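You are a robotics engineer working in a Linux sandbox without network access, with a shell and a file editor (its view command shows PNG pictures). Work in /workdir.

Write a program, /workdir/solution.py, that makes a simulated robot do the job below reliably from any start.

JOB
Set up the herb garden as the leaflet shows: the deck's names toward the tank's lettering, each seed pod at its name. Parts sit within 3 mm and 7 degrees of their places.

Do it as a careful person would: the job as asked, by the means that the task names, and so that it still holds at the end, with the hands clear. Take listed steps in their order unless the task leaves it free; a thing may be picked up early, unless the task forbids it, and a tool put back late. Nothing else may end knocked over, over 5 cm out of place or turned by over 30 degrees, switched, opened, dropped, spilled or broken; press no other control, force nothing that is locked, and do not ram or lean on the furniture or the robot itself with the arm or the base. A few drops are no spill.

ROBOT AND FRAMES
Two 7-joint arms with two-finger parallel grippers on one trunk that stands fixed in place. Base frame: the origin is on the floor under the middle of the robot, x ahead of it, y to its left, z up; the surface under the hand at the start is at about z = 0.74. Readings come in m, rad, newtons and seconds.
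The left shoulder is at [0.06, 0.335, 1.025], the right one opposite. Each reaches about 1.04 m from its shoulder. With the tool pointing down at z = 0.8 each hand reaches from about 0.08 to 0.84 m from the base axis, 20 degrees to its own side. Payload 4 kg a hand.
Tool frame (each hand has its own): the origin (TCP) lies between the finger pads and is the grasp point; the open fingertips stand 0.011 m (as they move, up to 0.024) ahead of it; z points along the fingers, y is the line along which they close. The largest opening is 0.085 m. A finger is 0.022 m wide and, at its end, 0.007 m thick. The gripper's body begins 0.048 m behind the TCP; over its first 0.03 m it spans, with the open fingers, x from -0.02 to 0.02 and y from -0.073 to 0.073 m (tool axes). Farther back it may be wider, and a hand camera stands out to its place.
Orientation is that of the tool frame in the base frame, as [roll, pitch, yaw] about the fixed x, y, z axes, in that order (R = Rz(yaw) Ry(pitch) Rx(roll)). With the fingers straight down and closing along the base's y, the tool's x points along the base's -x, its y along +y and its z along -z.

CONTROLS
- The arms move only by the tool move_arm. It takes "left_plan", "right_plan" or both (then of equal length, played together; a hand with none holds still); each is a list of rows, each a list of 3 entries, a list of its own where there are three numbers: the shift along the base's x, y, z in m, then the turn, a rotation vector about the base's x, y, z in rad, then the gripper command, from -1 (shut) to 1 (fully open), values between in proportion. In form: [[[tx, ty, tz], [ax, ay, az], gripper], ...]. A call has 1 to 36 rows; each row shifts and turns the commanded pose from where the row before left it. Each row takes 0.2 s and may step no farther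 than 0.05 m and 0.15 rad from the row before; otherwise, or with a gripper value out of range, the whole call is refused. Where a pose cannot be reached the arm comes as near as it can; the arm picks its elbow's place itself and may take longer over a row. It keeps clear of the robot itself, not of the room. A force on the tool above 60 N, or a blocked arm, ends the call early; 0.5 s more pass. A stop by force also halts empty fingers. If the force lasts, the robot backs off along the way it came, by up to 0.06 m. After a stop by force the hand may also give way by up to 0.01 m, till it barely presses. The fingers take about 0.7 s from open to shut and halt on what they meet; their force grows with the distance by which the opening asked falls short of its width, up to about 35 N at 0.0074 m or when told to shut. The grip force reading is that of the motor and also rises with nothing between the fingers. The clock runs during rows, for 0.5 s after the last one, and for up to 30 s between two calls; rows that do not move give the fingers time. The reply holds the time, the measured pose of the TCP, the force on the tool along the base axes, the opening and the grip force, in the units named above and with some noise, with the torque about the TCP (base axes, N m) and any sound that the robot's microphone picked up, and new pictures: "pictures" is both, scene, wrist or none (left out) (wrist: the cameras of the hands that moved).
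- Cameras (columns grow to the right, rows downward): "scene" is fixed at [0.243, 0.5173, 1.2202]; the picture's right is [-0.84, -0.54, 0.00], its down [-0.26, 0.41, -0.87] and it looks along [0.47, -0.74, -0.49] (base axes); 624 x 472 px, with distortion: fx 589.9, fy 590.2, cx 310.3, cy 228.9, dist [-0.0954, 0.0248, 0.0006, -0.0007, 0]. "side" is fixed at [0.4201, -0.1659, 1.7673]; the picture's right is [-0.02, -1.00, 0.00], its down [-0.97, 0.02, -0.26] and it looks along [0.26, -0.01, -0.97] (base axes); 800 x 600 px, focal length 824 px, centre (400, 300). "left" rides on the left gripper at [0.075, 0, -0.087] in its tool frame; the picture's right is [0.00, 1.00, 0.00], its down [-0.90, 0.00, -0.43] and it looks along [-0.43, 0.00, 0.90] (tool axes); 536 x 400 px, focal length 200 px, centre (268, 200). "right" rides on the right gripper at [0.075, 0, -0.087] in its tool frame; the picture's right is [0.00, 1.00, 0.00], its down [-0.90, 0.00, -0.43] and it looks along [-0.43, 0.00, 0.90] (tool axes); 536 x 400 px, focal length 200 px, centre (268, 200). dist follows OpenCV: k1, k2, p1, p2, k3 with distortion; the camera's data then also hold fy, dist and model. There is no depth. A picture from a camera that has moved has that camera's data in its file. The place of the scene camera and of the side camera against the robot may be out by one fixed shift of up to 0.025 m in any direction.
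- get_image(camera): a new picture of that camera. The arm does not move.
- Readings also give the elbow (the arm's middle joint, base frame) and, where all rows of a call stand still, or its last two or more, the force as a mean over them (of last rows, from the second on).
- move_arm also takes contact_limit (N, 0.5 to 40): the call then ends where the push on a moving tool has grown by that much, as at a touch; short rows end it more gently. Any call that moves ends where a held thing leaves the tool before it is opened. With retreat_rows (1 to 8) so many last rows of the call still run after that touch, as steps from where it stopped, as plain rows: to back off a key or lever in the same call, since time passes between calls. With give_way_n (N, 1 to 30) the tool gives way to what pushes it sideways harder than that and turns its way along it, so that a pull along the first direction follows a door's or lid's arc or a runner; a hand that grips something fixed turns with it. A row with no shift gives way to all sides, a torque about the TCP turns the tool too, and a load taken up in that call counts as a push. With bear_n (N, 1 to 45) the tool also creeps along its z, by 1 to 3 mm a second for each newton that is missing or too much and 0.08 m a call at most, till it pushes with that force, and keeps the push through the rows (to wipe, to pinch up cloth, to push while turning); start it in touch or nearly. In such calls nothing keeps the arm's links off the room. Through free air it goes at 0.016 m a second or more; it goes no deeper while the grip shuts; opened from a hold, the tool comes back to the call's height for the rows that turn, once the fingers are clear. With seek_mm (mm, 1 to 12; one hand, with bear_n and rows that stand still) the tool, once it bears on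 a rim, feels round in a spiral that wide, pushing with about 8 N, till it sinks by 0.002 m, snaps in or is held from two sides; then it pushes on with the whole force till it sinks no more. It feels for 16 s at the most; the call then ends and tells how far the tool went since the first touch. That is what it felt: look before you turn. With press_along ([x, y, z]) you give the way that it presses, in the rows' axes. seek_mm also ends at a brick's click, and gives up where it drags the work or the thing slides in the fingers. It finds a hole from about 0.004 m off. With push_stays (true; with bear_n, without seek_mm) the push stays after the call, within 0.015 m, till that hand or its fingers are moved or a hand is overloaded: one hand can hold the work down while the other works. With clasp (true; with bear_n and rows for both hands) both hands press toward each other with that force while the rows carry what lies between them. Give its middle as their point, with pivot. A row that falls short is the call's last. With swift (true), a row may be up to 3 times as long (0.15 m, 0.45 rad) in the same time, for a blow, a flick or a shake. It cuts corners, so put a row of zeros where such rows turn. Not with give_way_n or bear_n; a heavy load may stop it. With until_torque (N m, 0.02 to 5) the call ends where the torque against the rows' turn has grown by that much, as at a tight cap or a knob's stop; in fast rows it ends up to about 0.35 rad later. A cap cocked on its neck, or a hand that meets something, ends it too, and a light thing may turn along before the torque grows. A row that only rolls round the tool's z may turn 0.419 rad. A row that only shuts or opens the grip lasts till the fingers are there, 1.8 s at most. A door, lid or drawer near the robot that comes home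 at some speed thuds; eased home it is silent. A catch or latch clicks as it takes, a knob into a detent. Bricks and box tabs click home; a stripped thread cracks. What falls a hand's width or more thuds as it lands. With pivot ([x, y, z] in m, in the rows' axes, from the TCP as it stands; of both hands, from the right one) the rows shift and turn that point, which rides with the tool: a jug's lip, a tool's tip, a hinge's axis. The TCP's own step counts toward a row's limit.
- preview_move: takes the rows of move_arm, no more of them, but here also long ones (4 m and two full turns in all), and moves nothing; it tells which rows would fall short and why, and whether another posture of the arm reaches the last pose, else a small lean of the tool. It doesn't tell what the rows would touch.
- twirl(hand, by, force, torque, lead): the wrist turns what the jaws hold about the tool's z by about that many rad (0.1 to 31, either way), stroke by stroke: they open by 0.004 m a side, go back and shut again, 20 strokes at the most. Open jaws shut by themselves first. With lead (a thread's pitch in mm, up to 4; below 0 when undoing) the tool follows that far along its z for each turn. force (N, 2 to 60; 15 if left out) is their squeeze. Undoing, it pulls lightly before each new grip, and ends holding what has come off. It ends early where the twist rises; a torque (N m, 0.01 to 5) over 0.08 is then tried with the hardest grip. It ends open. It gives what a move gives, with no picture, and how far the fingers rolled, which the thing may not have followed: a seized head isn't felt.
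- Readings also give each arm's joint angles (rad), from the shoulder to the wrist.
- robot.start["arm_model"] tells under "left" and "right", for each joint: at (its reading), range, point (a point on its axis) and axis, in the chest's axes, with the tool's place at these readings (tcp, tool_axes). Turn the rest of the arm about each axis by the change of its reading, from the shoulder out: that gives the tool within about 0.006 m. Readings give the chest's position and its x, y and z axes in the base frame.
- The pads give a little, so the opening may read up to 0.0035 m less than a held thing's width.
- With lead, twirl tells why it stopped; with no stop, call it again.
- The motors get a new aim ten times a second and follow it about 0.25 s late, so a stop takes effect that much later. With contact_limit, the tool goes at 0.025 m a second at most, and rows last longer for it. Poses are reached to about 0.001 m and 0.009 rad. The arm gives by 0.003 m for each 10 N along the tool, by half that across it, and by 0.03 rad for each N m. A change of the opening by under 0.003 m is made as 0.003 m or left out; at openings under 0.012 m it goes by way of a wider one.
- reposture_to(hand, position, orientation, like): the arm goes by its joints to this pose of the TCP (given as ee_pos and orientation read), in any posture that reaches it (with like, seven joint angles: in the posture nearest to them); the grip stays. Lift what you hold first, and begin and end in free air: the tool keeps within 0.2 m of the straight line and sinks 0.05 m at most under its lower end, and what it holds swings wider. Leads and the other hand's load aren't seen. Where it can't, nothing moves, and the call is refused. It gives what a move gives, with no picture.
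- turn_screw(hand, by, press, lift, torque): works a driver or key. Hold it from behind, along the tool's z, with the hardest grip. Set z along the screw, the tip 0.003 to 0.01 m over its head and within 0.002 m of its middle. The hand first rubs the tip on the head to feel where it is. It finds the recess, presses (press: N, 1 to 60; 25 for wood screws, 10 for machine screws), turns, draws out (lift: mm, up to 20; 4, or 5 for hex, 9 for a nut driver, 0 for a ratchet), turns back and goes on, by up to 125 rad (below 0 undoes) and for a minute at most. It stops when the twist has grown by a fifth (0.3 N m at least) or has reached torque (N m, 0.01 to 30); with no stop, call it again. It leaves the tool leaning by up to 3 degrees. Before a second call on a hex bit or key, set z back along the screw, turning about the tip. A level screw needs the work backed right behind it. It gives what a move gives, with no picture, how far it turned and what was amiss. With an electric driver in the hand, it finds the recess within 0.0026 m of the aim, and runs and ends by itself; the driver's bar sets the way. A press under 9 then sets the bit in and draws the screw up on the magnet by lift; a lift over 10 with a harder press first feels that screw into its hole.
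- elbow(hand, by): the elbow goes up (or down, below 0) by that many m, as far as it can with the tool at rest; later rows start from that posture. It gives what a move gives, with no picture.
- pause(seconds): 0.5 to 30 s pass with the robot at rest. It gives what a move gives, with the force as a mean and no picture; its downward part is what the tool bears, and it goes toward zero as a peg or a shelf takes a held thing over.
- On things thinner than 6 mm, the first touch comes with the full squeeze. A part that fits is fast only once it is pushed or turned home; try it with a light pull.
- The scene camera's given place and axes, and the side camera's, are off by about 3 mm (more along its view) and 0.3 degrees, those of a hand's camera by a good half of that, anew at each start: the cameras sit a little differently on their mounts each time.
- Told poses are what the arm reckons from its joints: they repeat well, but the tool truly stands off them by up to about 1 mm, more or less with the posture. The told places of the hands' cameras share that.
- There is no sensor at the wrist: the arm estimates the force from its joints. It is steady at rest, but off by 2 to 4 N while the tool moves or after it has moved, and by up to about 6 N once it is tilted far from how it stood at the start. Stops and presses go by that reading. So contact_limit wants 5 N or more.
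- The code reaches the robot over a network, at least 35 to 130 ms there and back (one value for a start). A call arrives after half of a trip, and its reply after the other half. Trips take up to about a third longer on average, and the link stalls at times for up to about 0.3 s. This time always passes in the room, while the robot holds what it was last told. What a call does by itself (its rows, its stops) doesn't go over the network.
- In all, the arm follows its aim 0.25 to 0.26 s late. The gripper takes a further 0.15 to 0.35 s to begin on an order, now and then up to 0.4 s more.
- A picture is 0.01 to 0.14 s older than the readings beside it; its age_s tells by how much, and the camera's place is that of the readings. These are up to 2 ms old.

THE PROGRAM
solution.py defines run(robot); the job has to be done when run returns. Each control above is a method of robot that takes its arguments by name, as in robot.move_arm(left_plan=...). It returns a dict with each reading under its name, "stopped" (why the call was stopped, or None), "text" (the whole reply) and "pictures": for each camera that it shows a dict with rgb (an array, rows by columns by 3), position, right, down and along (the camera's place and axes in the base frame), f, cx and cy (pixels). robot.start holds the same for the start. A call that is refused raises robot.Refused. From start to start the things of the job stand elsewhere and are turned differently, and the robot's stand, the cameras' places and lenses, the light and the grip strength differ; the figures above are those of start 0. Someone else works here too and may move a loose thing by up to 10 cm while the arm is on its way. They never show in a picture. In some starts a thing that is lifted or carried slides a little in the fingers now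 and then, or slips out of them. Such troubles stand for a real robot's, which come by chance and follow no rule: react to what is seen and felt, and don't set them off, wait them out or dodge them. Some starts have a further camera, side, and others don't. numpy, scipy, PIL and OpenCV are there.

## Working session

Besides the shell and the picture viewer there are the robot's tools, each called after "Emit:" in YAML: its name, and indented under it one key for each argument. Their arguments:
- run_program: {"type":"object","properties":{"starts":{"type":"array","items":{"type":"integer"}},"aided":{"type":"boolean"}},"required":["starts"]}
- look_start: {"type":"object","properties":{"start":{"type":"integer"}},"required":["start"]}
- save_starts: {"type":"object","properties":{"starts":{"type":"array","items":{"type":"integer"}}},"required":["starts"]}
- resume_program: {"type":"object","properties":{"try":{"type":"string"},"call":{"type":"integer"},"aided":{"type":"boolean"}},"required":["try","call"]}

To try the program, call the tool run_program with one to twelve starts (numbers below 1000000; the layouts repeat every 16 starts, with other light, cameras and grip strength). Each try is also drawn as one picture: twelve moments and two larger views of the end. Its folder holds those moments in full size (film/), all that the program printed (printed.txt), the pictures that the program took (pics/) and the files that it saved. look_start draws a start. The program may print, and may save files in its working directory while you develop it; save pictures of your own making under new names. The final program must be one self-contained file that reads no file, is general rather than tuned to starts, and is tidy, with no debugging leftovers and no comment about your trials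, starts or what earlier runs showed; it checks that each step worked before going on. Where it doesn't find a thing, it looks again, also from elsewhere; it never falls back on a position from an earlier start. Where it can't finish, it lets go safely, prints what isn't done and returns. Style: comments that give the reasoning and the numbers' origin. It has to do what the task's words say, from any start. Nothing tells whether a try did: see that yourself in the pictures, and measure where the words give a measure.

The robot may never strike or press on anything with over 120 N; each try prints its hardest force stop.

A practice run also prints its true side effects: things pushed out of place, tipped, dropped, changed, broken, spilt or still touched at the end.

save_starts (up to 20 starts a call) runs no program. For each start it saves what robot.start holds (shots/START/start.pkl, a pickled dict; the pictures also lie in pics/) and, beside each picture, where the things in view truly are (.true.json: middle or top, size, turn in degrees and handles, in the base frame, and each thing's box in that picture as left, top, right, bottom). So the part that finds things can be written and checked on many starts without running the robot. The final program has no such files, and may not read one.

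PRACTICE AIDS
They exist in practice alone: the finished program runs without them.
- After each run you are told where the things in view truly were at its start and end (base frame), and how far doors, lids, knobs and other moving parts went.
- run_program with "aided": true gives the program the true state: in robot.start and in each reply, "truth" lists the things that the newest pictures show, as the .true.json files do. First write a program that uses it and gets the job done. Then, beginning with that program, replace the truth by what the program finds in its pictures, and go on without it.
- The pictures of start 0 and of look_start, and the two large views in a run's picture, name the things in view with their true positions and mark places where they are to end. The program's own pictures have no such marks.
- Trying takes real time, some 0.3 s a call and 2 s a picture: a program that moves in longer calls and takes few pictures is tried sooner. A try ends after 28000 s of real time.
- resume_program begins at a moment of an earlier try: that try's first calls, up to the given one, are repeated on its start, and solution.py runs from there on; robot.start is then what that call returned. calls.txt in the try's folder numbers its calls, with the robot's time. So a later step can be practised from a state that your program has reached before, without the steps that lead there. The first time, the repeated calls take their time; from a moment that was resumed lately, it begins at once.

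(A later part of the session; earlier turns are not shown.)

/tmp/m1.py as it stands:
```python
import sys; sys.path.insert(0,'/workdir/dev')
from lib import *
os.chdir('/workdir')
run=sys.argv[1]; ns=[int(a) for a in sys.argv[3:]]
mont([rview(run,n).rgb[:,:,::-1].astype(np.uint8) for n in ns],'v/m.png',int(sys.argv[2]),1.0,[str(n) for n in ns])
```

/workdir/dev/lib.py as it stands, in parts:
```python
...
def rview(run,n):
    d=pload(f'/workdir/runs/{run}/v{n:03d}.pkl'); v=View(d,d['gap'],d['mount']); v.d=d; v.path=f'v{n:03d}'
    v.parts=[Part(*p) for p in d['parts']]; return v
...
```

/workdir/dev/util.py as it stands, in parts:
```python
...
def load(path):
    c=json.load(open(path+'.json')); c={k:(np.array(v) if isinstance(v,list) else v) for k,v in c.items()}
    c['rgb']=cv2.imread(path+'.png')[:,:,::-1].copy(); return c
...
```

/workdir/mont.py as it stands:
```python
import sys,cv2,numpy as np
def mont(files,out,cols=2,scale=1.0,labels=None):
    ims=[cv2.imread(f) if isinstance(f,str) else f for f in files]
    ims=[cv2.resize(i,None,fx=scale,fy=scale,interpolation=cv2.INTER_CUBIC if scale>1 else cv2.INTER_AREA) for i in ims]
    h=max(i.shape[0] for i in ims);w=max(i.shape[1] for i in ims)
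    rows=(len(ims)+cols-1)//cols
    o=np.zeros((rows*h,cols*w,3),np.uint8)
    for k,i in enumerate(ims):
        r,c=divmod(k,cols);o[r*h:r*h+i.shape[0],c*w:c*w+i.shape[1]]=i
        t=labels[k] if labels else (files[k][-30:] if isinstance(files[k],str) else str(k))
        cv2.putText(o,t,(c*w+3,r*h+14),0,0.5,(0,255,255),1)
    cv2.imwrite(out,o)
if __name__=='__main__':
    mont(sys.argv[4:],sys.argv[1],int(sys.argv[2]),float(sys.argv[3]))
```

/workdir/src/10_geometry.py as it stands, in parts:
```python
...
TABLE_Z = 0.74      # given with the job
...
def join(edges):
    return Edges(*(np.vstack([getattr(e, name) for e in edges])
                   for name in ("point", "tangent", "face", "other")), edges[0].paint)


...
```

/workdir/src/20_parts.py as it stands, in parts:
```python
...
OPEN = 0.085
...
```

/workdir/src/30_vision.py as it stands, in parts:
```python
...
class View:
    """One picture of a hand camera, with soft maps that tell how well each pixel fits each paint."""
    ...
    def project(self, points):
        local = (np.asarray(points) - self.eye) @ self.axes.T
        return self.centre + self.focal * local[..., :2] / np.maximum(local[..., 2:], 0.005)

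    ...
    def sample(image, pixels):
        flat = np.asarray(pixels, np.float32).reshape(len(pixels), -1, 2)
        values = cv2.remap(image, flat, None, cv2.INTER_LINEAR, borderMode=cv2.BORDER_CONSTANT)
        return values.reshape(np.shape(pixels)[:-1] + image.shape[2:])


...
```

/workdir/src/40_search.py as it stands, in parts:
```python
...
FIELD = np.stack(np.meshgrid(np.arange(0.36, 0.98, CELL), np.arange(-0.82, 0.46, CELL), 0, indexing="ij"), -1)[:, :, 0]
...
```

View /workdir/v/m.png

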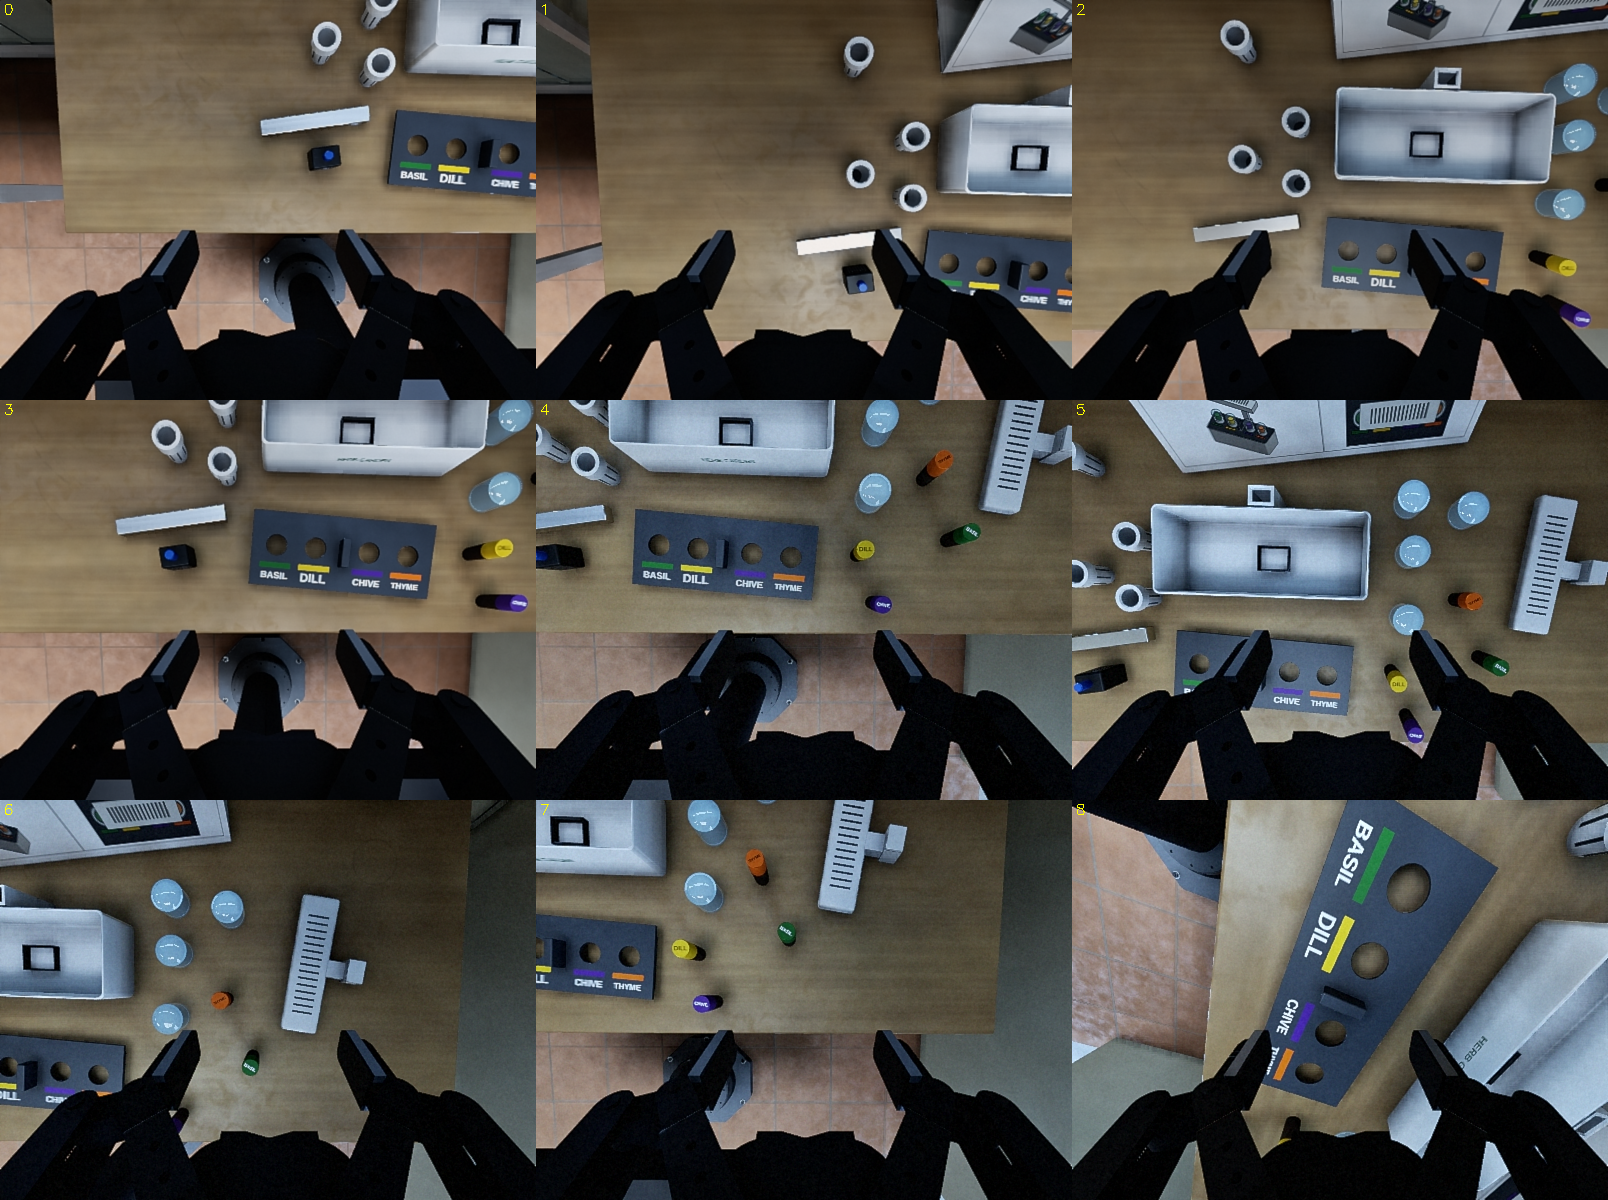

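```bash
cd /workdir && cat > /tmp/c1.py <<'E'
import sys; sys.path.insert(0,'/workdir/dev')
from lib import *
os.chdir('/workdir')
def stats(v):
    rgb=cv2.GaussianBlur(v.rgb,(0,0),1.0)
    px=v.project(FIELD[20:-30:2,40:-40:2]+TABLE_Z*Z).reshape(-1,2); ok=v.sample(v.free,px[None])[0]>0.99
    c=v.sample(rgb,px[ok][None])[0]; s=c.sum(1)+30
    w=(c[:,0]-c[:,2])/s; g=(2*c[:,1]-c[:,0]-c[:,2])/s; l=c.mean(1)
    br=(c.min(1)>np.percentile(c.min(1),96))
    return f"tab w {np.median(w):.2f} g {np.median(g):.2f} l {np.median(l):3.0f} | white w {np.median(w[br]):5.2f} g {np.median(g[br]):5.2f} l {np.median(l[br]):3.0f}"
for s in range(32):
    st=pickle.load(open(f'shots/{s}/start.pkl','rb'))
    print(s,'  ||  '.join(stats(View(st['pictures'][h],OPEN)) for h in('left','right')))
for n in range(14): print(n,stats(rview('008_start4',n)))
E
python /tmp/c1.py
```

```text
0 tab w 0.13 g 0.02 l 108 | white w -0.01 g -0.00 l 209  ||  tab w 0.15 g 0.02 l 119 | white w  0.00 g  0.00 l 230
1 tab w 0.11 g 0.02 l 114 | white w -0.02 g -0.00 l 207  ||  tab w 0.10 g 0.02 l 118 | white w -0.04 g -0.00 l 228
2 tab w 0.13 g 0.01 l 120 | white w -0.03 g -0.01 l 221  ||  tab w 0.16 g 0.01 l 115 | white w -0.00 g -0.00 l 213
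3 tab w 0.14 g 0.02 l 133 | white w  0.00 g -0.00 l 225  ||  tab w 0.15 g 0.01 l 142 | white w  0.00 g -0.01 l 238
4 tab w 0.10 g 0.02 l 111 | white w -0.03 g -0.00 l 203  ||  tab w 0.07 g 0.03 l 100 | white w -0.07 g  0.00 l 197
5 tab w 0.11 g 0.00 l 131 | white w -0.02 g -0.01 l 225  ||  tab w 0.16 g -0.03 l 126 | white w  0.03 g -0.03 l 224
6 tab w 0.12 g 0.02 l 140 | white w -0.01 g  0.00 l 248  ||  tab w 0.12 g 0.02 l 115 | white w -0.03 g  0.00 l 205
7 tab w 0.13 g 0.00 l 135 | white w -0.01 g -0.00 l 246  ||  tab w 0.13 g 0.01 l 134 | white w -0.02 g  0.00 l 247
8 tab w 0.19 g 0.02 l 120 | white w  0.02 g -0.00 l 212  ||  tab w 0.15 g 0.03 l 169 | white w -0.00 g  0.00 l 254
9 tab w 0.12 g 0.01 l 130 | white w -0.02 g -0.00 l 246  ||  tab w 0.12 g 0.00 l 125 | white w -0.01 g -0.00 l 225
10 tab w 0.13 g 0.03 l 145 | white w -0.01 g  0.00 l 243  ||  tab w 0.14 g 0.03 l 166 | white w  0.00 g  0.00 l 255
11 tab w 0.16 g 0.01 l 134 | white w -0.01 g -0.01 l 236  ||  tab w 0.18 g 0.00 l 113 | white w  0.01 g -0.01 l 202
12 tab w 0.17 g -0.01 l 122 | white w  0.01 g -0.01 l 233  ||  tab w 0.16 g -0.00 l 100 | white w -0.01 g -0.01 l 201
13 tab w 0.14 g 0.01 l 129 | white w -0.00 g  0.00 l 253  ||  tab w 0.15 g 0.01 l 114 | white w -0.01 g -0.01 l 225
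14 tab w 0.14 g 0.01 l 140 | white w -0.00 g -0.01 l 236  ||  tab w 0.15 g 0.01 l 119 | white w  0.00 g -0.00 l 208
15 tab w 0.12 g 0.01 l 124 | white w -0.02 g -0.00 l 235  ||  tab w 0.13 g 0.01 l 127 | white w -0.02 g -0.00 l 236
16 tab w 0.15 g 0.03 l 160 | white w  0.00 g  0.00 l 255  ||  tab w 0.18 g 0.02 l 139 | white w  0.01 g  0.00 l 249
17 tab w 0.17 g 0.03 l 102 | white w -0.01 g  0.01 l 185  ||  tab w 0.18 g 0.03 l 112 | white w -0.00 g  0.01 l 206
18 tab w 0.11 g 0.02 l 124 | white w -0.02 g -0.00 l 230  ||  tab w 0.12 g 0.02 l 121 | white w -0.02 g  0.00 l 231
19 tab w 0.14 g 0.02 l  93 | white w -0.02 g -0.00 l 176  ||  tab w 0.12 g 0.02 l 133 | white w -0.02 g -0.00 l 237
20 tab w 0.19 g -0.00 l 110 | white w  0.01 g -0.01 l 201  ||  tab w 0.19 g -0.00 l 132 | white w  0.01 g -0.01 l 237
21 tab w 0.15 g 0.03 l 138 | white w -0.01 g  0.00 l 243  ||  tab w 0.15 g 0.02 l 131 | white w -0.01 g -0.00 l 235
22 tab w 0.12 g 0.02 l 148 | white w -0.00 g -0.00 l 245  ||  tab w 0.09 g 0.04 l 131 | white w -0.05 g  0.01 l 225
23 tab w 0.15 g 0.00 l 128 | white w -0.00 g -0.01 l 225  ||  tab w 0.17 g -0.00 l 103 | white w  0.01 g -0.01 l 193
24 tab w 0.14 g 0.01 l 157 | white w -0.00 g -0.00 l 250  ||  tab w 0.15 g 0.00 l 134 | white w -0.01 g -0.02 l 228
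25 tab w 0.20 g 0.03 l 111 | white w  0.01 g  0.00 l 213  ||  tab w 0.18 g 0.03 l 126 | white w -0.00 g  0.01 l 244
26 tab w 0.14 g 0.02 l 128 | white w -0.01 g  0.00 l 239  ||  tab w 0.18 g -0.00 l 124 | white w  0.01 g -0.01 l 236
27 tab w 0.17 g 0.00 l 120 | white w  0.01 g -0.00 l 218  ||  tab w 0.17 g 0.01 l 100 | white w -0.00 g -0.00 l 199
28 tab w 0.12 g 0.02 l 161 | white w  0.01 g  0.00 l 249  ||  tab w 0.11 g 0.02 l 140 | white w -0.01 g -0.00 l 231
29 tab w 0.12 g 0.02 l 145 | white w -0.00 g  0.00 l 252  ||  tab w 0.12 g 0.03 l 120 | white w -0.03 g  0.00 l 211
30 tab w 0.10 g 0.02 l 138 | white w -0.03 g -0.00 l 233  ||  tab w 0.11 g 0.02 l 120 | white w -0.03 g -0.00 l 236
31 tab w 0.19 g -0.00 l 124 | white w  0.02 g -0.00 l 243  ||  tab w 0.18 g 0.01 l 109 | white w -0.01 g  0.00 l 230
0 tab w 0.10 g 0.02 l  99 | white w -0.03 g -0.00 l 205
1 tab w 0.10 g 0.02 l  85 | white w -0.03 g -0.00 l 204
2 tab w 0.11 g 0.02 l  89 | white w -0.04 g -0.00 l 178
3 tab w 0.11 g 0.02 l 103 | white w -0.03 g -0.00 l 196
4 tab w 0.07 g 0.03 l  84 | white w -0.07 g  0.00 l 188
5 tab w 0.06 g 0.03 l  88 | white w -0.07 g  0.00 l 194
6 tab w 0.06 g 0.03 l  82 | white w -0.07 g -0.00 l 182
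7 tab w 0.07 g 0.03 l  87 | white w -0.07 g  0.00 l 187
8 tab w -0.07 g 0.01 l  98 | white w -0.06 g  0.01 l 193
9 tab w 0.02 g 0.02 l  99 | white w -0.07 g  0.00 l 197
10 tab w -0.07 g 0.01 l 106 | white w -0.07 g  0.00 l 183
11 tab w -0.04 g 0.00 l 101 | white w -0.04 g  0.00 l 202
12 tab w 0.06 g 0.01 l  85 | white w -0.04 g -0.00 l 174
13 tab w -0.05 g 0.00 l  94 | white w -0.04 g  0.00 l 174
```

```bash
cd /workdir && for s in 2 5 3; do echo "#### $s"; sed -n '/^== hood/,$p' runs/008_start$s/printed.txt | grep -v '^---' | cut -c1-210 | sed 's/ was <.*//' ; done; echo; grep -h -B1 -A0 "^ down" runs/008_start[13]/printed.txt | grep down | tail -22 | cut -c1-170
```

```text
#### 2
== hood right cost 1.9 az 248 lean 18 tw -98 st 0.581 -> az 3 lean 18 tw -30 st 0.664 669.8
  (v142) refit hood m 0.84 n 371 moved [-0.7 0.6 -0. ][-0.  0.  0.1] [566.7 -619.1 740.0 | 0.0 -0.0 158.1]
  (v143) refit hood m 0.96 n 116 moved [-0.1 -0.2 0. ][-0. -0. -0.1] [566.6 -619.3 740.0 | 0.0 -0.0 158.0]
 gap 0.0317 [-0.7 -1.1  0.5] 21.1
  (v144)   ! right 738.8 stopped in row 5 (right hand): the held thing left the tool; the commanded pose is now the measured one []
  (v145) held hood m 0.00 n 66 moved [ 0. 0. -0.][-0. 0. -0.] [566.4 -619.6 826.4 | 0.0 0.1 158.1] was [566.4 -619.6 826.4 | 0.0 0.1 158.1]
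LOST 0.0 None [566.4 -619.6 826.4 | 0.0 0.1 158.1]
  (v146)  (v147)  (v148)  (v149)




























































































































































































































































































































































































































































































































































































































































































































































































































































































































































































































































































































































































































































































































































































































































































































































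#### 5
== hood right cost 1.7 az 269 lean 12 tw -78 st 0.585 -> az 353 lean 12 tw -35 st 0.686 617.0
  (v134) refit hood m 0.82 n 419 moved [ 0.4 -0.1 -0. ][-0. -0. -0.2] [598.6 -622.9 740.0 | -0.0 -0.0 179.1]
  (v135) refit hood m 0.95 n 128 moved [-0.1 -0.5 0. ][-0. -0.  0.1] [598.5 -623.5 740.0 | -0.0 -0.0 179.3]
 gap 0.0317 [-1.3 -0.6  2.1] 43.2
  (v136)  (v137) held hood m 0.95 n 100 moved [ 0.1 -0.1 1.4][-0.1 0.5 0. ] [598.0 -623.9 949.0 | 0.6 0.0 179.3] was [597.9 -623.5 950.4 | 0.1 0.1 179.3]
  (v138) held hood m 0.84 n 102 moved [-0.4 -0.  2.4][-0.1 -0.8 0. ] [755.0 -174.8 942.5 | -1.0 0.2 -97.8] was [754.9 -174.8 944.9 | -0.2 0.3 -97.7]
 refit post m 0.39 n 91 moved [ 4.8 -1.7 -0. ][-0. -0. -0.] <est-true [ 5.7 -2.6 -0. ] yaw -97.4/-97 tilt 0.0/0 z [0.765, 0.925]>
  (v139) held hood m 0.82 n 102 moved [-0.2 -0.  2.2][-0.1 -0.5 0. ] [756.9 -174.9 929.1 | -0.8 -0.1 -97.3] was [756.7 -174.9 931.3 | -0.3 0.0 -97.3]
 refit post m 0.35 n 89 moved [ 5.4 0.8 -0. ][-0. -0. 0.] <est-true [ 6.2 -0.1 -0. ] yaw -97.4/-97 tilt 0.0/0 z [0.765, 0.925]>
   ! right 704.1 TOUCH6 []
 down rise 0 [ 0.1 0.5 24.5][-0.  0.1 0.1] [0.2 1.5 2. ] TOUCH6 [] [756.8 -175.9 901.0 | 0.0 -0.0 -97.4]
  (v140) push [ 0.3 0.6 24.3][ 0. -0.2 0.1] [-2.2  1.  12.1] None [] [756.8 -175.9 901.0 | 0.0 -0.0 -97.4]
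  (v141) refit hood m 0.08 n 238 moved [ 2.6 -0.2 -0. ][0. 0. 0.1] [759.4 -176.1 901.0 | 0.0 -0.0 -97.3]





























































































































































































































































































































































































































































































































































































































































































































































































































































































































































































































































































































































































































































































































































































































































































































































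#### 3
== hood right cost 2.2 az 74 lean -18 tw 85 st 0.635 -> az 177 lean -18 tw 149 st 0.673 652.4
  (v134) refit hood m 1.00 n 522 moved [-0.8 0.2 -0. ][ 0. 0. -0.] [636.2 -621.2 740.0 | 0.0 0.0 164.1]
  (v135) refit hood m 0.96 n 504 moved [ 0.4 0.1 -0. ][-0. 0. -0.] [636.6 -621.0 740.0 | 0.0 0.0 164.1]
 gap 0.0317 [ 0.7 -1.2  3.5] 25.9
  (v136)  (v137) held hood m 0.94 n 480 moved [-1.1 -0.5 0.2][ 0.2 -0.2 0.2] [635.5 -621.6 948.7 | 0.4 -0.1 163.9] was [636.3 -620.7 948.6 | 0.2 0.0 164.1]
  (v138) held hood m 0.82 n 479 moved [-1.1 -0.6 0.1][ 0.2 -0.2 0.2] [776.8 -165.6 944.0 | 0.3 -0.4 -93.3] was [775.8 -164.9 943.7 | 0.0 -0.3 -93.1]
 refit post m 0.00 n 0 moved [0. 0. 0.][0. 0. 0.] <est-true [-0.9 0.4 -0. ] yaw -93.0/87 tilt 0.0/180 z [0.765, 0.925]>
  (v139) held hood m 0.81 n 480 moved [-1.1 -0.6 0.1][ 0.2 -0.2 0.2] [777.6 -167.1 931.4 | 0.2 -0.1 -93.0] was [776.5 -166.5 931.2 | -0.0 0.0 -92.7]
 refit post m 0.00 n 0 moved [0. 0. 0.][0. 0. 0.] <est-true [-0.9 0.4 -0. ] yaw -93.0/87 tilt 0.0/180 z [0.765, 0.925]>
 down rise 0 [-0.1 -0. -0.3][ 0.1 -0. -0.2] [ 1.7 -2.7  3.8] None [] [777.1 -166.6 901.0 | 0.0 -0.0 -93.0]
  (v140) push [ 0.2 0.5 -0.4][ 0.1 -0.4 -0.2] [ 1.6 -1.1 13.5] None [] [777.1 -166.6 901.0 | 0.0 -0.0 -93.0]
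  (v141) refit hood m 0.42 n 519 moved [-3.7 0.5 -0. ][0. 0. 0.1] [773.3 -166.1 901.0 | 0.0 -0.0 -92.9]






























































































































































































































































































































































































































































































































































































































































































































































































































































































































































































































































































































































































































































































































































































































































































































































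 down rise 0 [ 0. -0.6 9.1][ 0.  0.1 -0.2] [-1.3 -0.8  2.6] TOUCH13 [] <est-true [ 0.3 1.1 -9.5] yaw -47.0/-84 tilt 0.0/0 z [0.813, 0.85]>
 down rise 0 [ 1. -0.3 -0.3][ 0. -0.3 0. ] [-1.3 -0.1  4.2] None [] <est-true [-1.4 0.5 -0.5] yaw -76.9/-42 tilt 0.0/0 z [0.804, 0.841]>
 down rise 0 [ 0.2 0.5 -0.3][-0. -0.1 -0.1] [ 0.5 -0.6  3.5] TOUCH16 [] <est-true [-0.7 -0.8 -0.5] yaw -76.9/-80 tilt 0.0/0 z [0.804, 0.841]>
 down rise 0 [0. 0.6 9.1][-0.1 0.  0.1] [0.1 0.6 0.8] TOUCH14 [] <est-true [-0.4 0.3 -9.5] yaw -46.9/-108 tilt 0.0/0 z [0.813, 0.85]>
 down rise 0 [ 0. -0.6 35.8][-0. -0.3 -0.3] [-1.1 -1.   0.3] TOUCH6 [] <est-true [ -0.2  1.9 -35. ] yaw 102.9/103 tilt 0.0/179 z [0.8, 0.96]>
 down rise 0 [ 0.2 0.3 -0.1][ 0.3 -0.3 -0. ] [ 0.1 -0.3  6.1] None [] [764.8 -160.1 901.0 | 0.0 -0.0 -77.1]
 down rise 0 [0.3 0.3 0.1][0. 0.1 0. ] [-0.5 -0.1  7.7] None [] <est-true [-0.3 0.4 -0.5] yaw -92.9/-93 tilt 0.0/0 z [0.744, 0.79]>
 down rise 0 [0.8 0.3 0.1][-0.1 0. -0.1] [-2.   1.5  3.9] None [] <est-true [-1.5 0.5 0.5] yaw -92.9/-93 tilt 0.0/0 z [0.793, 0.822]>
 down rise 3 [ 0.6 -0.2 3.1][ 0. -0.2 -0.1] [-0.9  1.3  1.9] None [] <est-true [ 0.8 0.7 -2.9] yaw -33.0/-138 tilt 0.0/0 z [0.779, 0.817]>
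 down rise 4 [0.2 0.3 4.1][-0.1 -0.2 0.1] [-1.3  2.1 -1.2] None [] <est-true [-1.  0.4 -3.9] yaw 72.1/-43 tilt 0.0/0 z [0.78, 0.818]>
 down rise 2 [ 0.2 -0.2 2. ][ 0.  0. -0.3] [ 0.5 -1.3  0.4] None [] <est-true [-0.2 0.7 -1.9] yaw 72.0/-83 tilt 0.0/0 z [0.778, 0.816]>
 down rise 3 [-0.3 -0.1 2.4][-0.2 -0.1 0. ] [ 0.5 -3.2  1.1] None [] <est-true [-0.1 0.6 -1.9] yaw 57.0/-101 tilt 0.0/0 z [0.778, 0.817]>
 down rise 3 [0. 0.3 2.8][-0.5 -0.2 -0. ] [-1.5 -0.3  0.9] None [] <est-true [-0.6 -0.1 -3.1] yaw 57.1/-69 tilt 0.0/0 z [0.782, 0.831]>
 down rise 3 [ 0.4 -0.3 3.2][-0.1 0.  0.5] [1.4 1.1 0.2] None [] <est-true [-0.4 0.5 -3.1] yaw 57.0/-65 tilt 0.0/0 z [0.783, 0.831]>
 down rise 5 [-0.1 -0.3 6.4][ 0.2 -0.2 -0.2] [ 1.3  0.4 -1. ] None [] <est-true [ 0.4 0.5 -6.1] yaw 72.0/-114 tilt 0.0/0 z [0.786, 0.834]>
 down rise 3 [-0.2 -0.  2.5][-0.  0.1 -0.2] [ 2.3 -0.4  1.3] None [] <est-true [ 0.4 1.2 -2.1] yaw 72.0/-91 tilt 0.0/0 z [0.782, 0.83]>
 down rise 0 [ 0.7 0.6 10. ][ 0.1 -0.1 -0. ] [-0.5 -0.1  2. ] TOUCH14 [] <est-true [-1. -1.3 -9.5] yaw 57.1/-77 tilt 0.0/1 z [0.814, 0.851]>
 down rise 0 [-0.1 0.7 8.7][ 0.3 -0.3 0. ] [-0.6 -2.   0.1] TOUCH12 [] <est-true [-0.7 -1. -8.5] yaw 57.0/-47 tilt 0.0/1 z [0.813, 0.85]>
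 down rise 0 [ 0.4 -0.2 -0.2][ 0.  0.1 -0.2] [-0.7  0.4  4.6] None [] <est-true [-1.  0.  0.5] yaw 87.0/-66 tilt 0.0/0 z [0.804, 0.841]>
 down rise 0 [ 0.7 -0.  9.3][-0.3 0.1 -0. ] [-0.9  1.  -0.1] TOUCH14 [] <est-true [-1.3 -0.2 -9.5] yaw 57.0/-71 tilt 0.0/0 z [0.813, 0.851]>
 down rise 0 [ 0.6 0. -0. ][-0.1 -0.2 -0.1] [-0.6  0.5  6.5] None [] <est-true [-0.9 0.4 -0. ] yaw 87.0/87 tilt 0.0/180 z [0.765, 0.925]>
 down rise 0 [-0.1 -0. -0.3][ 0.1 -0. -0.2] [ 1.7 -2.7  3.8] None [] [777.1 -166.6 901.0 | 0.0 -0.0 -93.0]
```

```bash
cd /workdir && python /tmp/m1.py 008_start2 3 141 142 143 144 145 147; ls runs/008_start2/*.pkl | tail -1; tail -32 runs/008_start2/calls.txt | cut -c1-200 | head -14
```

```text
runs/008_start2/v149.pkl
510 704.2 s move_arm
511 705.0 s move_arm
512 705.9 s move_arm
513 707.9 s move_arm
514 708.7 s move_arm
515 710.0 s move_arm
516 711.0 s move_arm
517 711.8 s move_arm
518 716.2 s move_arm
519 716.3 s preview_move
520 721.9 s move_arm
521 722.8 s move_arm
522 731.6 s move_arm
523 732.5 s move_arm
```

View /workdir/v/m.png

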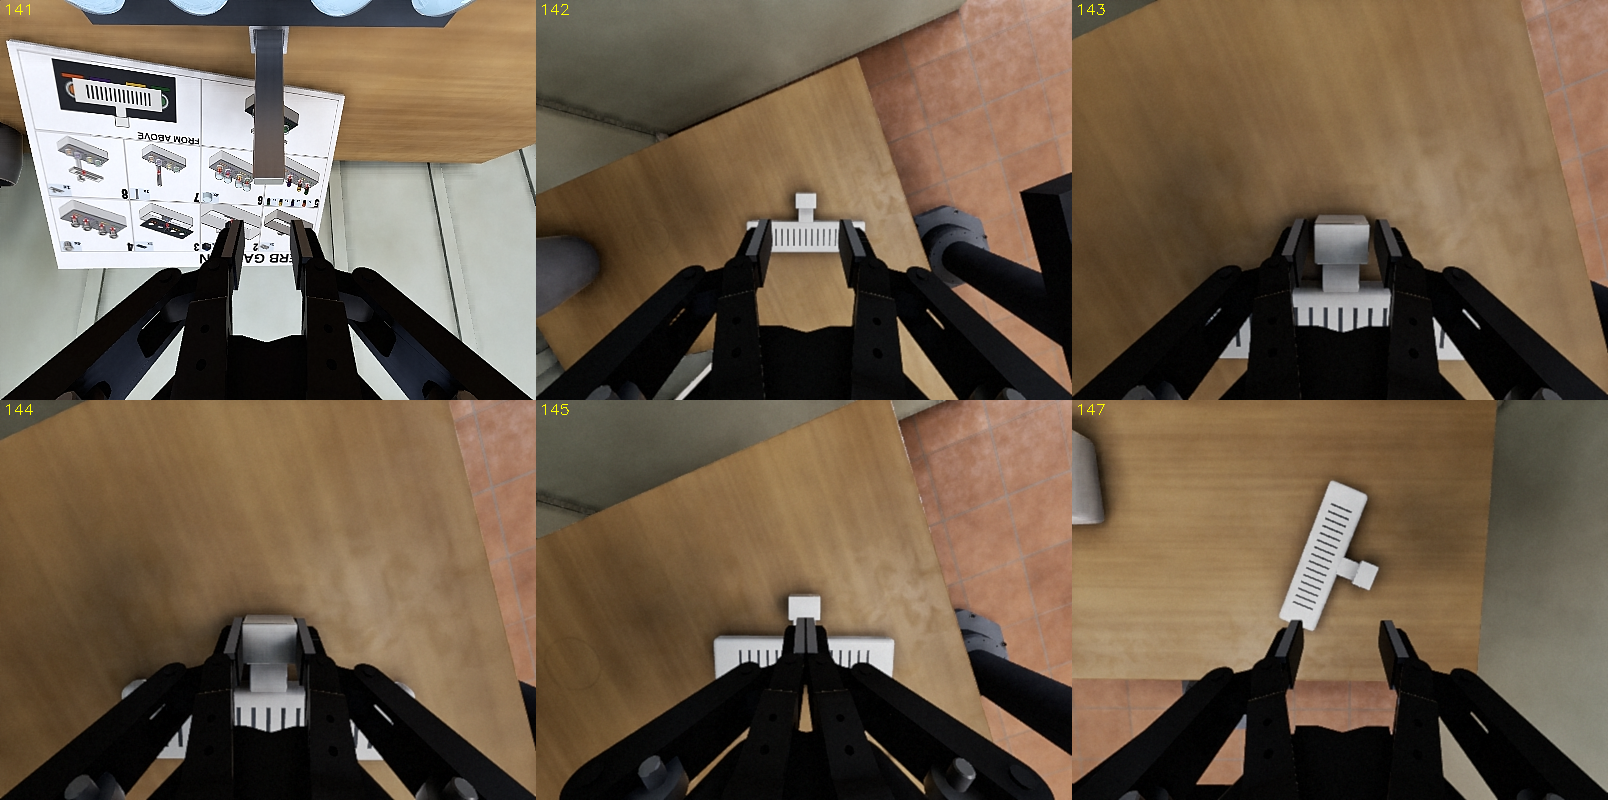

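```bash
cd /workdir && for s in 1 5; do echo "## $s"; grep -E "^==|TOUCH" runs/008_start$s/printed.txt | grep -A2 -E "^== (dome|post|hood)" | grep -E "^==|!|down" | cut -c1-75; done; grep -E " (704\.1|704\.0|704\.2) " runs/008_start5/calls.txt; head -3 runs/008_start1/calls.txt
```

```text
## 1
== dome right cost 0.8 az 315 lean -0 tw -57 st 0.655 -> az 313 lean 0 tw -
   ! right 504.3 TOUCH13 []
 down rise 0 [ 0. -0.6 9.1][ 0.  0.1 -0.2] [-1.3 -0.8  2.6] TOUCH13 [] <est
== dome right cost 0.5 az 255 lean 0 tw -110 st 0.592 -> az 283 lean 0 tw -
== dome right cost 0.4 az 270 lean 0 tw -102 st 0.541 -> az 283 lean 0 tw -
   ! right 579.1 TOUCH16 []
 down rise 0 [ 0.2 0.5 -0.3][-0. -0.1 -0.1] [ 0.5 -0.6  3.5] TOUCH16 [] <es
== dome right cost 1.1 az 315 lean 12 tw -58 st 0.675 -> az 313 lean 12 tw 
   ! right 615.1 TOUCH14 []
 down rise 0 [0. 0.6 9.1][-0.1 0.  0.1] [0.1 0.6 0.8] TOUCH14 [] <est-true 
== post right cost 7.8 az 102 lean 38 tw 53 st 0.601 -> az 193 lean -52 tw 
   ! right 663.5 TOUCH6 []
 down rise 0 [ 0. -0.6 35.8][-0. -0.3 -0.3] [-1.1 -1.   0.3] TOUCH6 [] <est
== hood right cost 2.0 az 292 lean 18 tw -57 st 0.542 -> az 13 lean 18 tw -
## 5
== dome right cost 0.6 az 15 lean 6 tw 15 st 0.509 -> az 53 lean 6 tw 16 st
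   ! right 492.1 TOUCH14 []
 down rise 0 [ 0.9 -0.5 9.9][-0.1 -0.1 0.1] [-0.8  1.2  0.6] TOUCH14 [] <es
== dome right cost 0.6 az 30 lean 6 tw 25 st 0.587 -> az 68 lean 6 tw 35 st
   ! right 534.0 TOUCH13 []
 down rise 0 [ 0.6 -0.1 9.8][-0.4 0.3 -0.2] [ 1.6 -1.1  2.4] TOUCH13 [] <es
== dome right cost 0.5 az 60 lean 0 tw 49 st 0.553 -> az 83 lean -0 tw 56 s
   ! right 572.9 TOUCH14 []
 down rise 0 [ 0.5 -0.  9.6][-0.2 -0.1 -0.3] [ 0.9 -0.7  0.5] TOUCH14 [] <e
== dome right cost 1.0 az 45 lean 12 tw 33 st 0.672 -> az 53 lean 12 tw 31 
   ! right 610.5 TOUCH13 []
 down rise 0 [ 0.4 0.2 10.2][ 0.1 -0.2 -0. ] [ 0.  -0.6  1.2] TOUCH13 [] <e
== post left cost 4.6 az 277 lean 38 tw -46 st 0.441 -> az 173 lean -52 tw 
== hood right cost 1.7 az 269 lean 12 tw -78 st 0.585 -> az 353 lean 12 tw 
   ! right 704.1 TOUCH6 []
 down rise 0 [ 0.1 0.5 24.5][-0.  0.1 0.1] [0.2 1.5 2. ] TOUCH6 [] [756.8 -
521 704.1 s move_arm
1 3.0 s move_arm
2 8.9 s move_arm
3 9.7 s move_arm
```

```bash
cd /workdir && grep -E " (504\.3|663\.5) " runs/008_start1/calls.txt; grep -E " (492\.1|610\.5) " runs/008_start5/calls.txt; cat > solution.py <<'E'
import numpy as np
def run(robot):
    def show(r,t):
        print(t,r['time_s'],r['right_ee_pos'],r['right_wrist_force'],r['right_ft_torque'],r['right_finger_gap'],r['stopped'],[l for l in r['text'].split('\n') if ':' not in l[:22] or 'seek' in l or 'sound' in l])
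        for x in r.get('truth') or []:
            if x['foot_top_z'][1]>0.835 or 'tank' in x['name']: print('   ',x['name'],x['centre'],x['yaw'],x['tilt'])
    show(robot.start,'start')
    z=[0,0,0]
    r=robot.move_arm(right_plan=[[z,z,-1]]*5,bear_n=8,seek_mm=4,press_along=[0,0,-1],pictures='wrist'); show(r,'seek')
    r=robot.move_arm(right_plan=[[z,z,-1]]*3); show(r,'still')
    r=robot.move_arm(right_plan=[[z,z,0.3]]*5,pictures='both'); show(r,'open')
E
```

```text
380 504.3 s move_arm
503 663.5 s move_arm
366 492.1 s move_arm
457 610.5 s move_arm
```

Emit:
resume_program:
  try: "008_start5"
  call: 521
  aided: true

```text
start 5: the program ran to its end; ended at 719 s after 3 calls; force stops 0; side effects: none; picture: runs/009_start5/film.png
truly, at the start (base frame, m): garden tank middle [0.7, -0.168, 0.77], turned -97.0 degrees; water pump middle [0.466, 0.05, 0.763], turned -64.0 degrees; planting deck middle [0.5, -0.175, 0.754], turned -86.0 degrees; grow basket middle [0.647, 0.045, 0.759], turned -79.0 degrees; basil pod middle [0.466, -0.412, 0.764], turned -88.0 degrees; grow dome middle [0.61, -0.373, 0.758], turned -88.0 degrees; grow basket middle [0.797, 0.07, 0.759], turned -62.0 degrees; dill pod middle [0.54, -0.343, 0.764], turned -80.0 degrees; grow dome middle [0.578, -0.471, 0.758], turned -83.0 degrees; grow basket middle [0.714, 0.064, 0.759], turned -87.0 degrees; chive pod middle [0.439, -0.355, 0.764], turned -106.0 degrees; grow dome middle [0.773, -0.369, 0.758], turned -87.0 degrees; grow basket middle [0.646, 0.127, 0.759], turned -123.0 degrees; thyme pod middle [0.509, -0.437, 0.764], turned -90.0 degrees; grow dome middle [0.66, -0.445, 0.758], turned -83.0 degrees; lamp post middle [0.53, 0.088, 0.747],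 turned 7.0 degrees
truly, at the end (base frame, m): garden tank middle [0.701, -0.168, 0.77], turned -97.0 degrees; water pump middle [0.688, -0.166, 0.767], turned -98.0 degrees; planting deck middle [0.688, -0.167, 0.807], turned -97.0 degrees; grow basket middle [0.69, -0.208, 0.795], turned -72.0 degrees; basil pod middle [0.706, -0.07, 0.804], turned -49.0 degrees; grow dome middle [0.69, -0.208, 0.822], turned -67.0 degrees; grow basket middle [0.706, -0.071, 0.795], turned -85.0 degrees; dill pod middle [0.698, -0.127, 0.804], turned -55.0 degrees; grow dome middle [0.706, -0.071, 0.822], turned -44.0 degrees; grow basket middle [0.698, -0.128, 0.795], turned -64.0 degrees; chive pod middle [0.689, -0.208, 0.804], turned -80.0 degrees; grow dome middle [0.682, -0.265, 0.822], turned -76.0 degrees; grow basket middle [0.682, -0.265, 0.795], turned -146.0 degrees; thyme pod middle [0.682, -0.264, 0.804], turned -67.0 degrees; grow dome middle [0.699, -0.128, 0.822], turned -47.0 degrees; lamp post middle [0.755, -0.175, 0.845], turned -97.0 degrees
start 704.1 [0.7536, -0.1748, 0.9553] [-0.4, 0.3, 1.3] [-0.13, -0.09, -0.03] 0.0317 stopped in row 6 (right hand): the force on the tool changed by as much as was asked; the commanded pose now lies on the row's line, as far along as the tool got ["right joints allow a turn about the tool's z of: [2.967, -3.665]", "stopped in row 6 (right hand): the force on the tool changed by as much as was asked; the commanded pose now lies on the row's line, as far along as the tool got"]
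    garden tank [0.701, -0.168, 0.77] -97.0 0
    grow dome [0.69, -0.208, 0.822] -67.0 0
    grow dome [0.706, -0.071, 0.822] -44.0 0
    grow dome [0.682, -0.265, 0.822] -76.0 0
    grow dome [0.699, -0.128, 0.822] -47.0 0
    lamp post [0.756, -0.175, 0.845] -97.0 0
seek 715.4 [0.7494, -0.1731, 0.9314] [-0.8, -0.8, 1.3] [-0.05, 0.0, 0.1] 0.0317 stopped in row 5 (right hand): it sank and bears again, or is held from two sides; the commanded pose is now the measured one ["right joints allow a turn about the tool's z of: [2.967, -3.665]", 'the right tool went since the first touch: [-0.004, 0.0018, -0.024]', 'stopped in row 5 (right hand): it sank and bears again, or is held from two sides; the commanded pose is now the measured one']
    garden tank [0.701, -0.168, 0.77] -97.0 0
    grow dome [0.69, -0.208, 0.822] -67.0 0
    grow dome [0.706, -0.071, 0.822] -44.0 0
    grow dome [0.682, -0.265, 0.822] -76.0 0
    grow dome [0.699, -0.128, 0.822] -47.0 0
    lamp post [0.755, -0.175, 0.845] -97.0 1
still 716.5 [0.7495, -0.1731, 0.9314] [-1.0, -0.7, 1.5] [-0.04, 0.0, 0.09] 0.0317 None ["right joints allow a turn about the tool's z of: [2.967, -3.665]"]
    garden tank [0.701, -0.168, 0.77] -97.0 0
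    grow dome [0.69, -0.208, 0.822] -67.0 0
    grow dome [0.706, -0.071, 0.822] -44.0 0
    grow dome [0.682, -0.265, 0.822] -76.0 0
    grow dome [0.699, -0.128, 0.822] -47.0 0
    lamp post [0.755, -0.175, 0.845] -97.0 1
open 718.5 [0.7495, -0.1731, 0.9314] [-1.1, -0.6, 0.7] [-0.04, 0.01, 0.1] 0.056 None ["right joints allow a turn about the tool's z of: [2.967, -3.665]"]
    garden tank [0.701, -0.168, 0.77] -97.0 0
    grow dome [0.69, -0.208, 0.822] -67.0 0
    grow dome [0.706, -0.071, 0.822] -44.0 0
    grow dome [0.682, -0.265, 0.822] -76.0 0
    grow dome [0.699, -0.128, 0.822] -47.0 0
    lamp post [0.755, -0.175, 0.845] -97.0 1
```

Emit:
resume_program:
  try: "008_start1"
  call: 503
  aided: true

```text
start 1: the program ran to its end; ended at 684 s after 3 calls; force stops 0; side effects: hg post is still touched; picture: runs/010_start1/film.png
truly, at the start (base frame, m): garden tank middle [0.71, -0.172, 0.77], turned -77.0 degrees; water pump middle [0.474, 0.069, 0.763], turned -70.0 degrees; planting deck middle [0.497, -0.164, 0.754], turned -86.0 degrees; grow basket middle [0.654, 0.032, 0.759], turned -73.0 degrees; basil pod middle [0.563, -0.444, 0.764], turned -111.0 degrees; grow dome middle [0.597, -0.363, 0.758], turned -93.0 degrees; grow basket middle [0.672, 0.116, 0.759], turned -77.0 degrees; dill pod middle [0.653, -0.372, 0.764], turned -65.0 degrees; grow dome middle [0.64, -0.435, 0.758], turned -70.0 degrees; grow basket middle [0.811, 0.065, 0.759], turned -118.0 degrees; chive pod middle [0.47, -0.335, 0.764], turned -97.0 degrees; grow dome middle [0.778, -0.364, 0.758], turned -105.0 degrees; grow basket middle [0.718, 0.052, 0.759], turned -112.0 degrees; thyme pod middle [0.542, -0.37, 0.764], turned -87.0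 degrees; grow dome middle [0.71, -0.371, 0.758], turned -82.0 degrees; lamp post middle [0.582, 0.087, 0.747], turned 12.0 degrees
truly, at the end (base frame, m): garden tank middle [0.709, -0.172, 0.77], turned -77.0 degrees; water pump middle [0.697, -0.175, 0.767], turned -77.0 degrees; planting deck middle [0.697, -0.175, 0.807], turned -77.0 degrees; grow basket middle [0.724, -0.269, 0.795], turned -135.0 degrees; basil pod middle [0.681, -0.078, 0.804], turned -80.0 degrees; grow dome middle [0.712, -0.213, 0.822], turned -80.0 degrees; grow basket middle [0.711, -0.214, 0.795], turned -169.0 degrees; dill pod middle [0.694, -0.136, 0.804], turned -51.0 degrees; grow dome middle [0.695, -0.136, 0.822], turned -42.0 degrees; grow basket middle [0.681, -0.079, 0.795], turned -136.0 degrees; chive pod middle [0.711, -0.214, 0.804], turned -86.0 degrees; grow dome middle [0.724, -0.269, 0.822], turned -112.0 degrees; grow basket middle [0.694, -0.135, 0.795], turned -67.0 degrees; thyme pod middle [0.723, -0.269, 0.804], turned -74.0 degrees; grow dome middle [0.681, -0.079, 0.822], turned -85.0 degrees; lamp post middle [0.763, -0.153, 0.878], turned 104.0 degrees
start 663.5 [0.7427, -0.1658, 0.9448] [0.0, -0.9, -0.6] [-0.12, -0.22, 0.25] 0.0221 stopped in row 6 (right hand): the force on the tool changed by as much as was asked; the commanded pose now lies on the row's line, as far along as the tool got ["right joints allow a turn about the tool's z of: [6.283, -2.967]", "stopped in row 6 (right hand): the force on the tool changed by as much as was asked; the commanded pose now lies on the row's line, as far along as the tool got"]
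    garden tank [0.709, -0.172, 0.77] -77.0 0
    grow dome [0.712, -0.213, 0.822] -80.0 0
    grow dome [0.694, -0.136, 0.822] -42.0 0
    grow dome [0.724, -0.269, 0.822] -112.0 0
    grow dome [0.681, -0.079, 0.822] -85.0 0
    lamp post [0.765, -0.162, 0.88] 103.0 179
seek 680.6 [0.7437, -0.164, 0.9423] [-1.7, -1.5, 4.8] [0.12, -0.3, 0.2] 0.0221 None ["right joints allow a turn about the tool's z of: [6.283, -2.967]", 'the right tool went since the first touch: [0.0017, 0.002, -0.0024]']
    garden tank [0.709, -0.172, 0.77] -77.0 0
    grow dome [0.712, -0.213, 0.822] -80.0 0
    grow dome [0.695, -0.136, 0.822] -42.0 0
    grow dome [0.724, -0.269, 0.822] -112.0 0
    grow dome [0.681, -0.079, 0.822] -85.0 0
    lamp post [0.766, -0.162, 0.88] 102.0 179
still 681.8 [0.7439, -0.1641, 0.9423] [-1.4, -1.5, 4.5] [0.12, -0.34, 0.21] 0.0221 None ["right joints allow a turn about the tool's z of: [6.283, -2.967]"]
    garden tank [0.709, -0.172, 0.77] -77.0 0
    grow dome [0.712, -0.213, 0.822] -80.0 0
    grow dome [0.695, -0.136, 0.822] -42.0 0
    grow dome [0.724, -0.269, 0.822] -112.0 0
    grow dome [0.681, -0.079, 0.822] -85.0 0
    lamp post [0.766, -0.162, 0.88] 102.0 179
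open 684.3 [0.7438, -0.164, 0.9425] [-0.1, -1.7, -3.0] [0.04, -0.39, 0.12] 0.0551 None ["right joints allow a turn about the tool's z of: [6.283, -2.967]"]
    garden tank [0.709, -0.172, 0.77] -77.0 0
    grow dome [0.712, -0.213, 0.822] -80.0 0
    grow dome [0.695, -0.136, 0.822] -42.0 0
    grow dome [0.724, -0.269, 0.822] -112.0 0
    grow dome [0.681, -0.079, 0.822] -85.0 0
    lamp post [0.763, -0.153, 0.878] 104.0 172
```

Emit:
resume_program:
  try: "008_start5"
  call: 366
  aided: true

```text
start 5: the program ran to its end; ended at 513 s after 3 calls; force stops 0; side effects: none; picture: runs/011_start5/film.png
truly, at the start (base frame, m): garden tank middle [0.7, -0.168, 0.77], turned -97.0 degrees; water pump middle [0.466, 0.05, 0.763], turned -64.0 degrees; planting deck middle [0.5, -0.175, 0.754], turned -86.0 degrees; grow basket middle [0.647, 0.045, 0.759], turned -79.0 degrees; basil pod middle [0.466, -0.412, 0.764], turned -88.0 degrees; grow dome middle [0.61, -0.373, 0.758], turned -88.0 degrees; grow basket middle [0.797, 0.07, 0.759], turned -62.0 degrees; dill pod middle [0.54, -0.343, 0.764], turned -80.0 degrees; grow dome middle [0.578, -0.471, 0.758], turned -83.0 degrees; grow basket middle [0.714, 0.064, 0.759], turned -87.0 degrees; chive pod middle [0.439, -0.355, 0.764], turned -106.0 degrees; grow dome middle [0.773, -0.369, 0.758], turned -87.0 degrees; grow basket middle [0.646, 0.127, 0.759], turned -123.0 degrees; thyme pod middle [0.509, -0.437, 0.764], turned -90.0 degrees; grow dome middle [0.66, -0.445, 0.758], turned -83.0 degrees; lamp post middle [0.53, 0.088, 0.747], turned 7.0 degrees
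truly, at the end (base frame, m): garden tank middle [0.701, -0.168, 0.77], turned -97.0 degrees; water pump middle [0.688, -0.166, 0.767], turned -98.0 degrees; planting deck middle [0.688, -0.167, 0.807], turned -97.0 degrees; grow basket middle [0.689, -0.208, 0.795], turned -72.0 degrees; basil pod middle [0.706, -0.072, 0.804], turned -44.0 degrees; grow dome middle [0.61, -0.373, 0.758], turned -88.0 degrees; grow basket middle [0.706, -0.072, 0.795], turned -79.0 degrees; dill pod middle [0.699, -0.128, 0.804], turned -56.0 degrees; grow dome middle [0.706, -0.072, 0.822], turned -41.0 degrees; grow basket middle [0.699, -0.129, 0.795], turned -65.0 degrees; chive pod middle [0.688, -0.209, 0.804], turned -81.0 degrees; grow dome middle [0.773, -0.369, 0.758], turned -87.0 degrees; grow basket middle [0.681, -0.265, 0.795], turned -146.0 degrees; thyme pod middle [0.682, -0.265, 0.804], turned -67.0 degrees; grow dome middle [0.66, -0.445, 0.758], turned -83.0 degrees; lamp post middle [0.53, 0.088, 0.747], turned 7.0 degrees
start 492.1 [0.7052, -0.072, 0.8485] [-1.8, 0.1, 1.5] [-0.43, -0.02, 0.01] 0.04 stopped in row 14 (right hand): the force on the tool changed by as much as was asked; the commanded pose now lies on the row's line, as far along as the tool got ["right joints allow a turn about the tool's z of: [3.84, -2.793]", "stopped in row 14 (right hand): the force on the tool changed by as much as was asked; the commanded pose now lies on the row's line, as far along as the tool got"]
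    garden tank [0.7, -0.168, 0.77] -97.0 0
    grow dome [0.706, -0.071, 0.833] -41.0 0
seek 509.3 [0.704, -0.0725, 0.848] [0.2, -1.0, 8.5] [-0.03, -0.03, 0.02] 0.04 None ["right joints allow a turn about the tool's z of: [3.84, -2.793]", 'the right tool went since the first touch: [-0.001, -0.0004, -0.0005]']
    garden tank [0.701, -0.168, 0.77] -97.0 0
    grow dome [0.705, -0.072, 0.832] -42.0 1
still 510.5 [0.704, -0.0724, 0.848] [0.2, -0.9, 8.6] [-0.05, -0.02, 0.0] 0.04 None ["right joints allow a turn about the tool's z of: [3.84, -2.793]"]
    garden tank [0.701, -0.168, 0.77] -97.0 0
    grow dome [0.705, -0.072, 0.832] -42.0 1
open 512.9 [0.7038, -0.0726, 0.8482] [-0.1, -0.8, 0.2] [0.01, 0.12, 0.08] 0.0557 None ["right joints allow a turn about the tool's z of: [3.84, -2.793]"]
    garden tank [0.701, -0.168, 0.77] -97.0 0
    grow dome [0.706, -0.072, 0.822] -41.0 0
```

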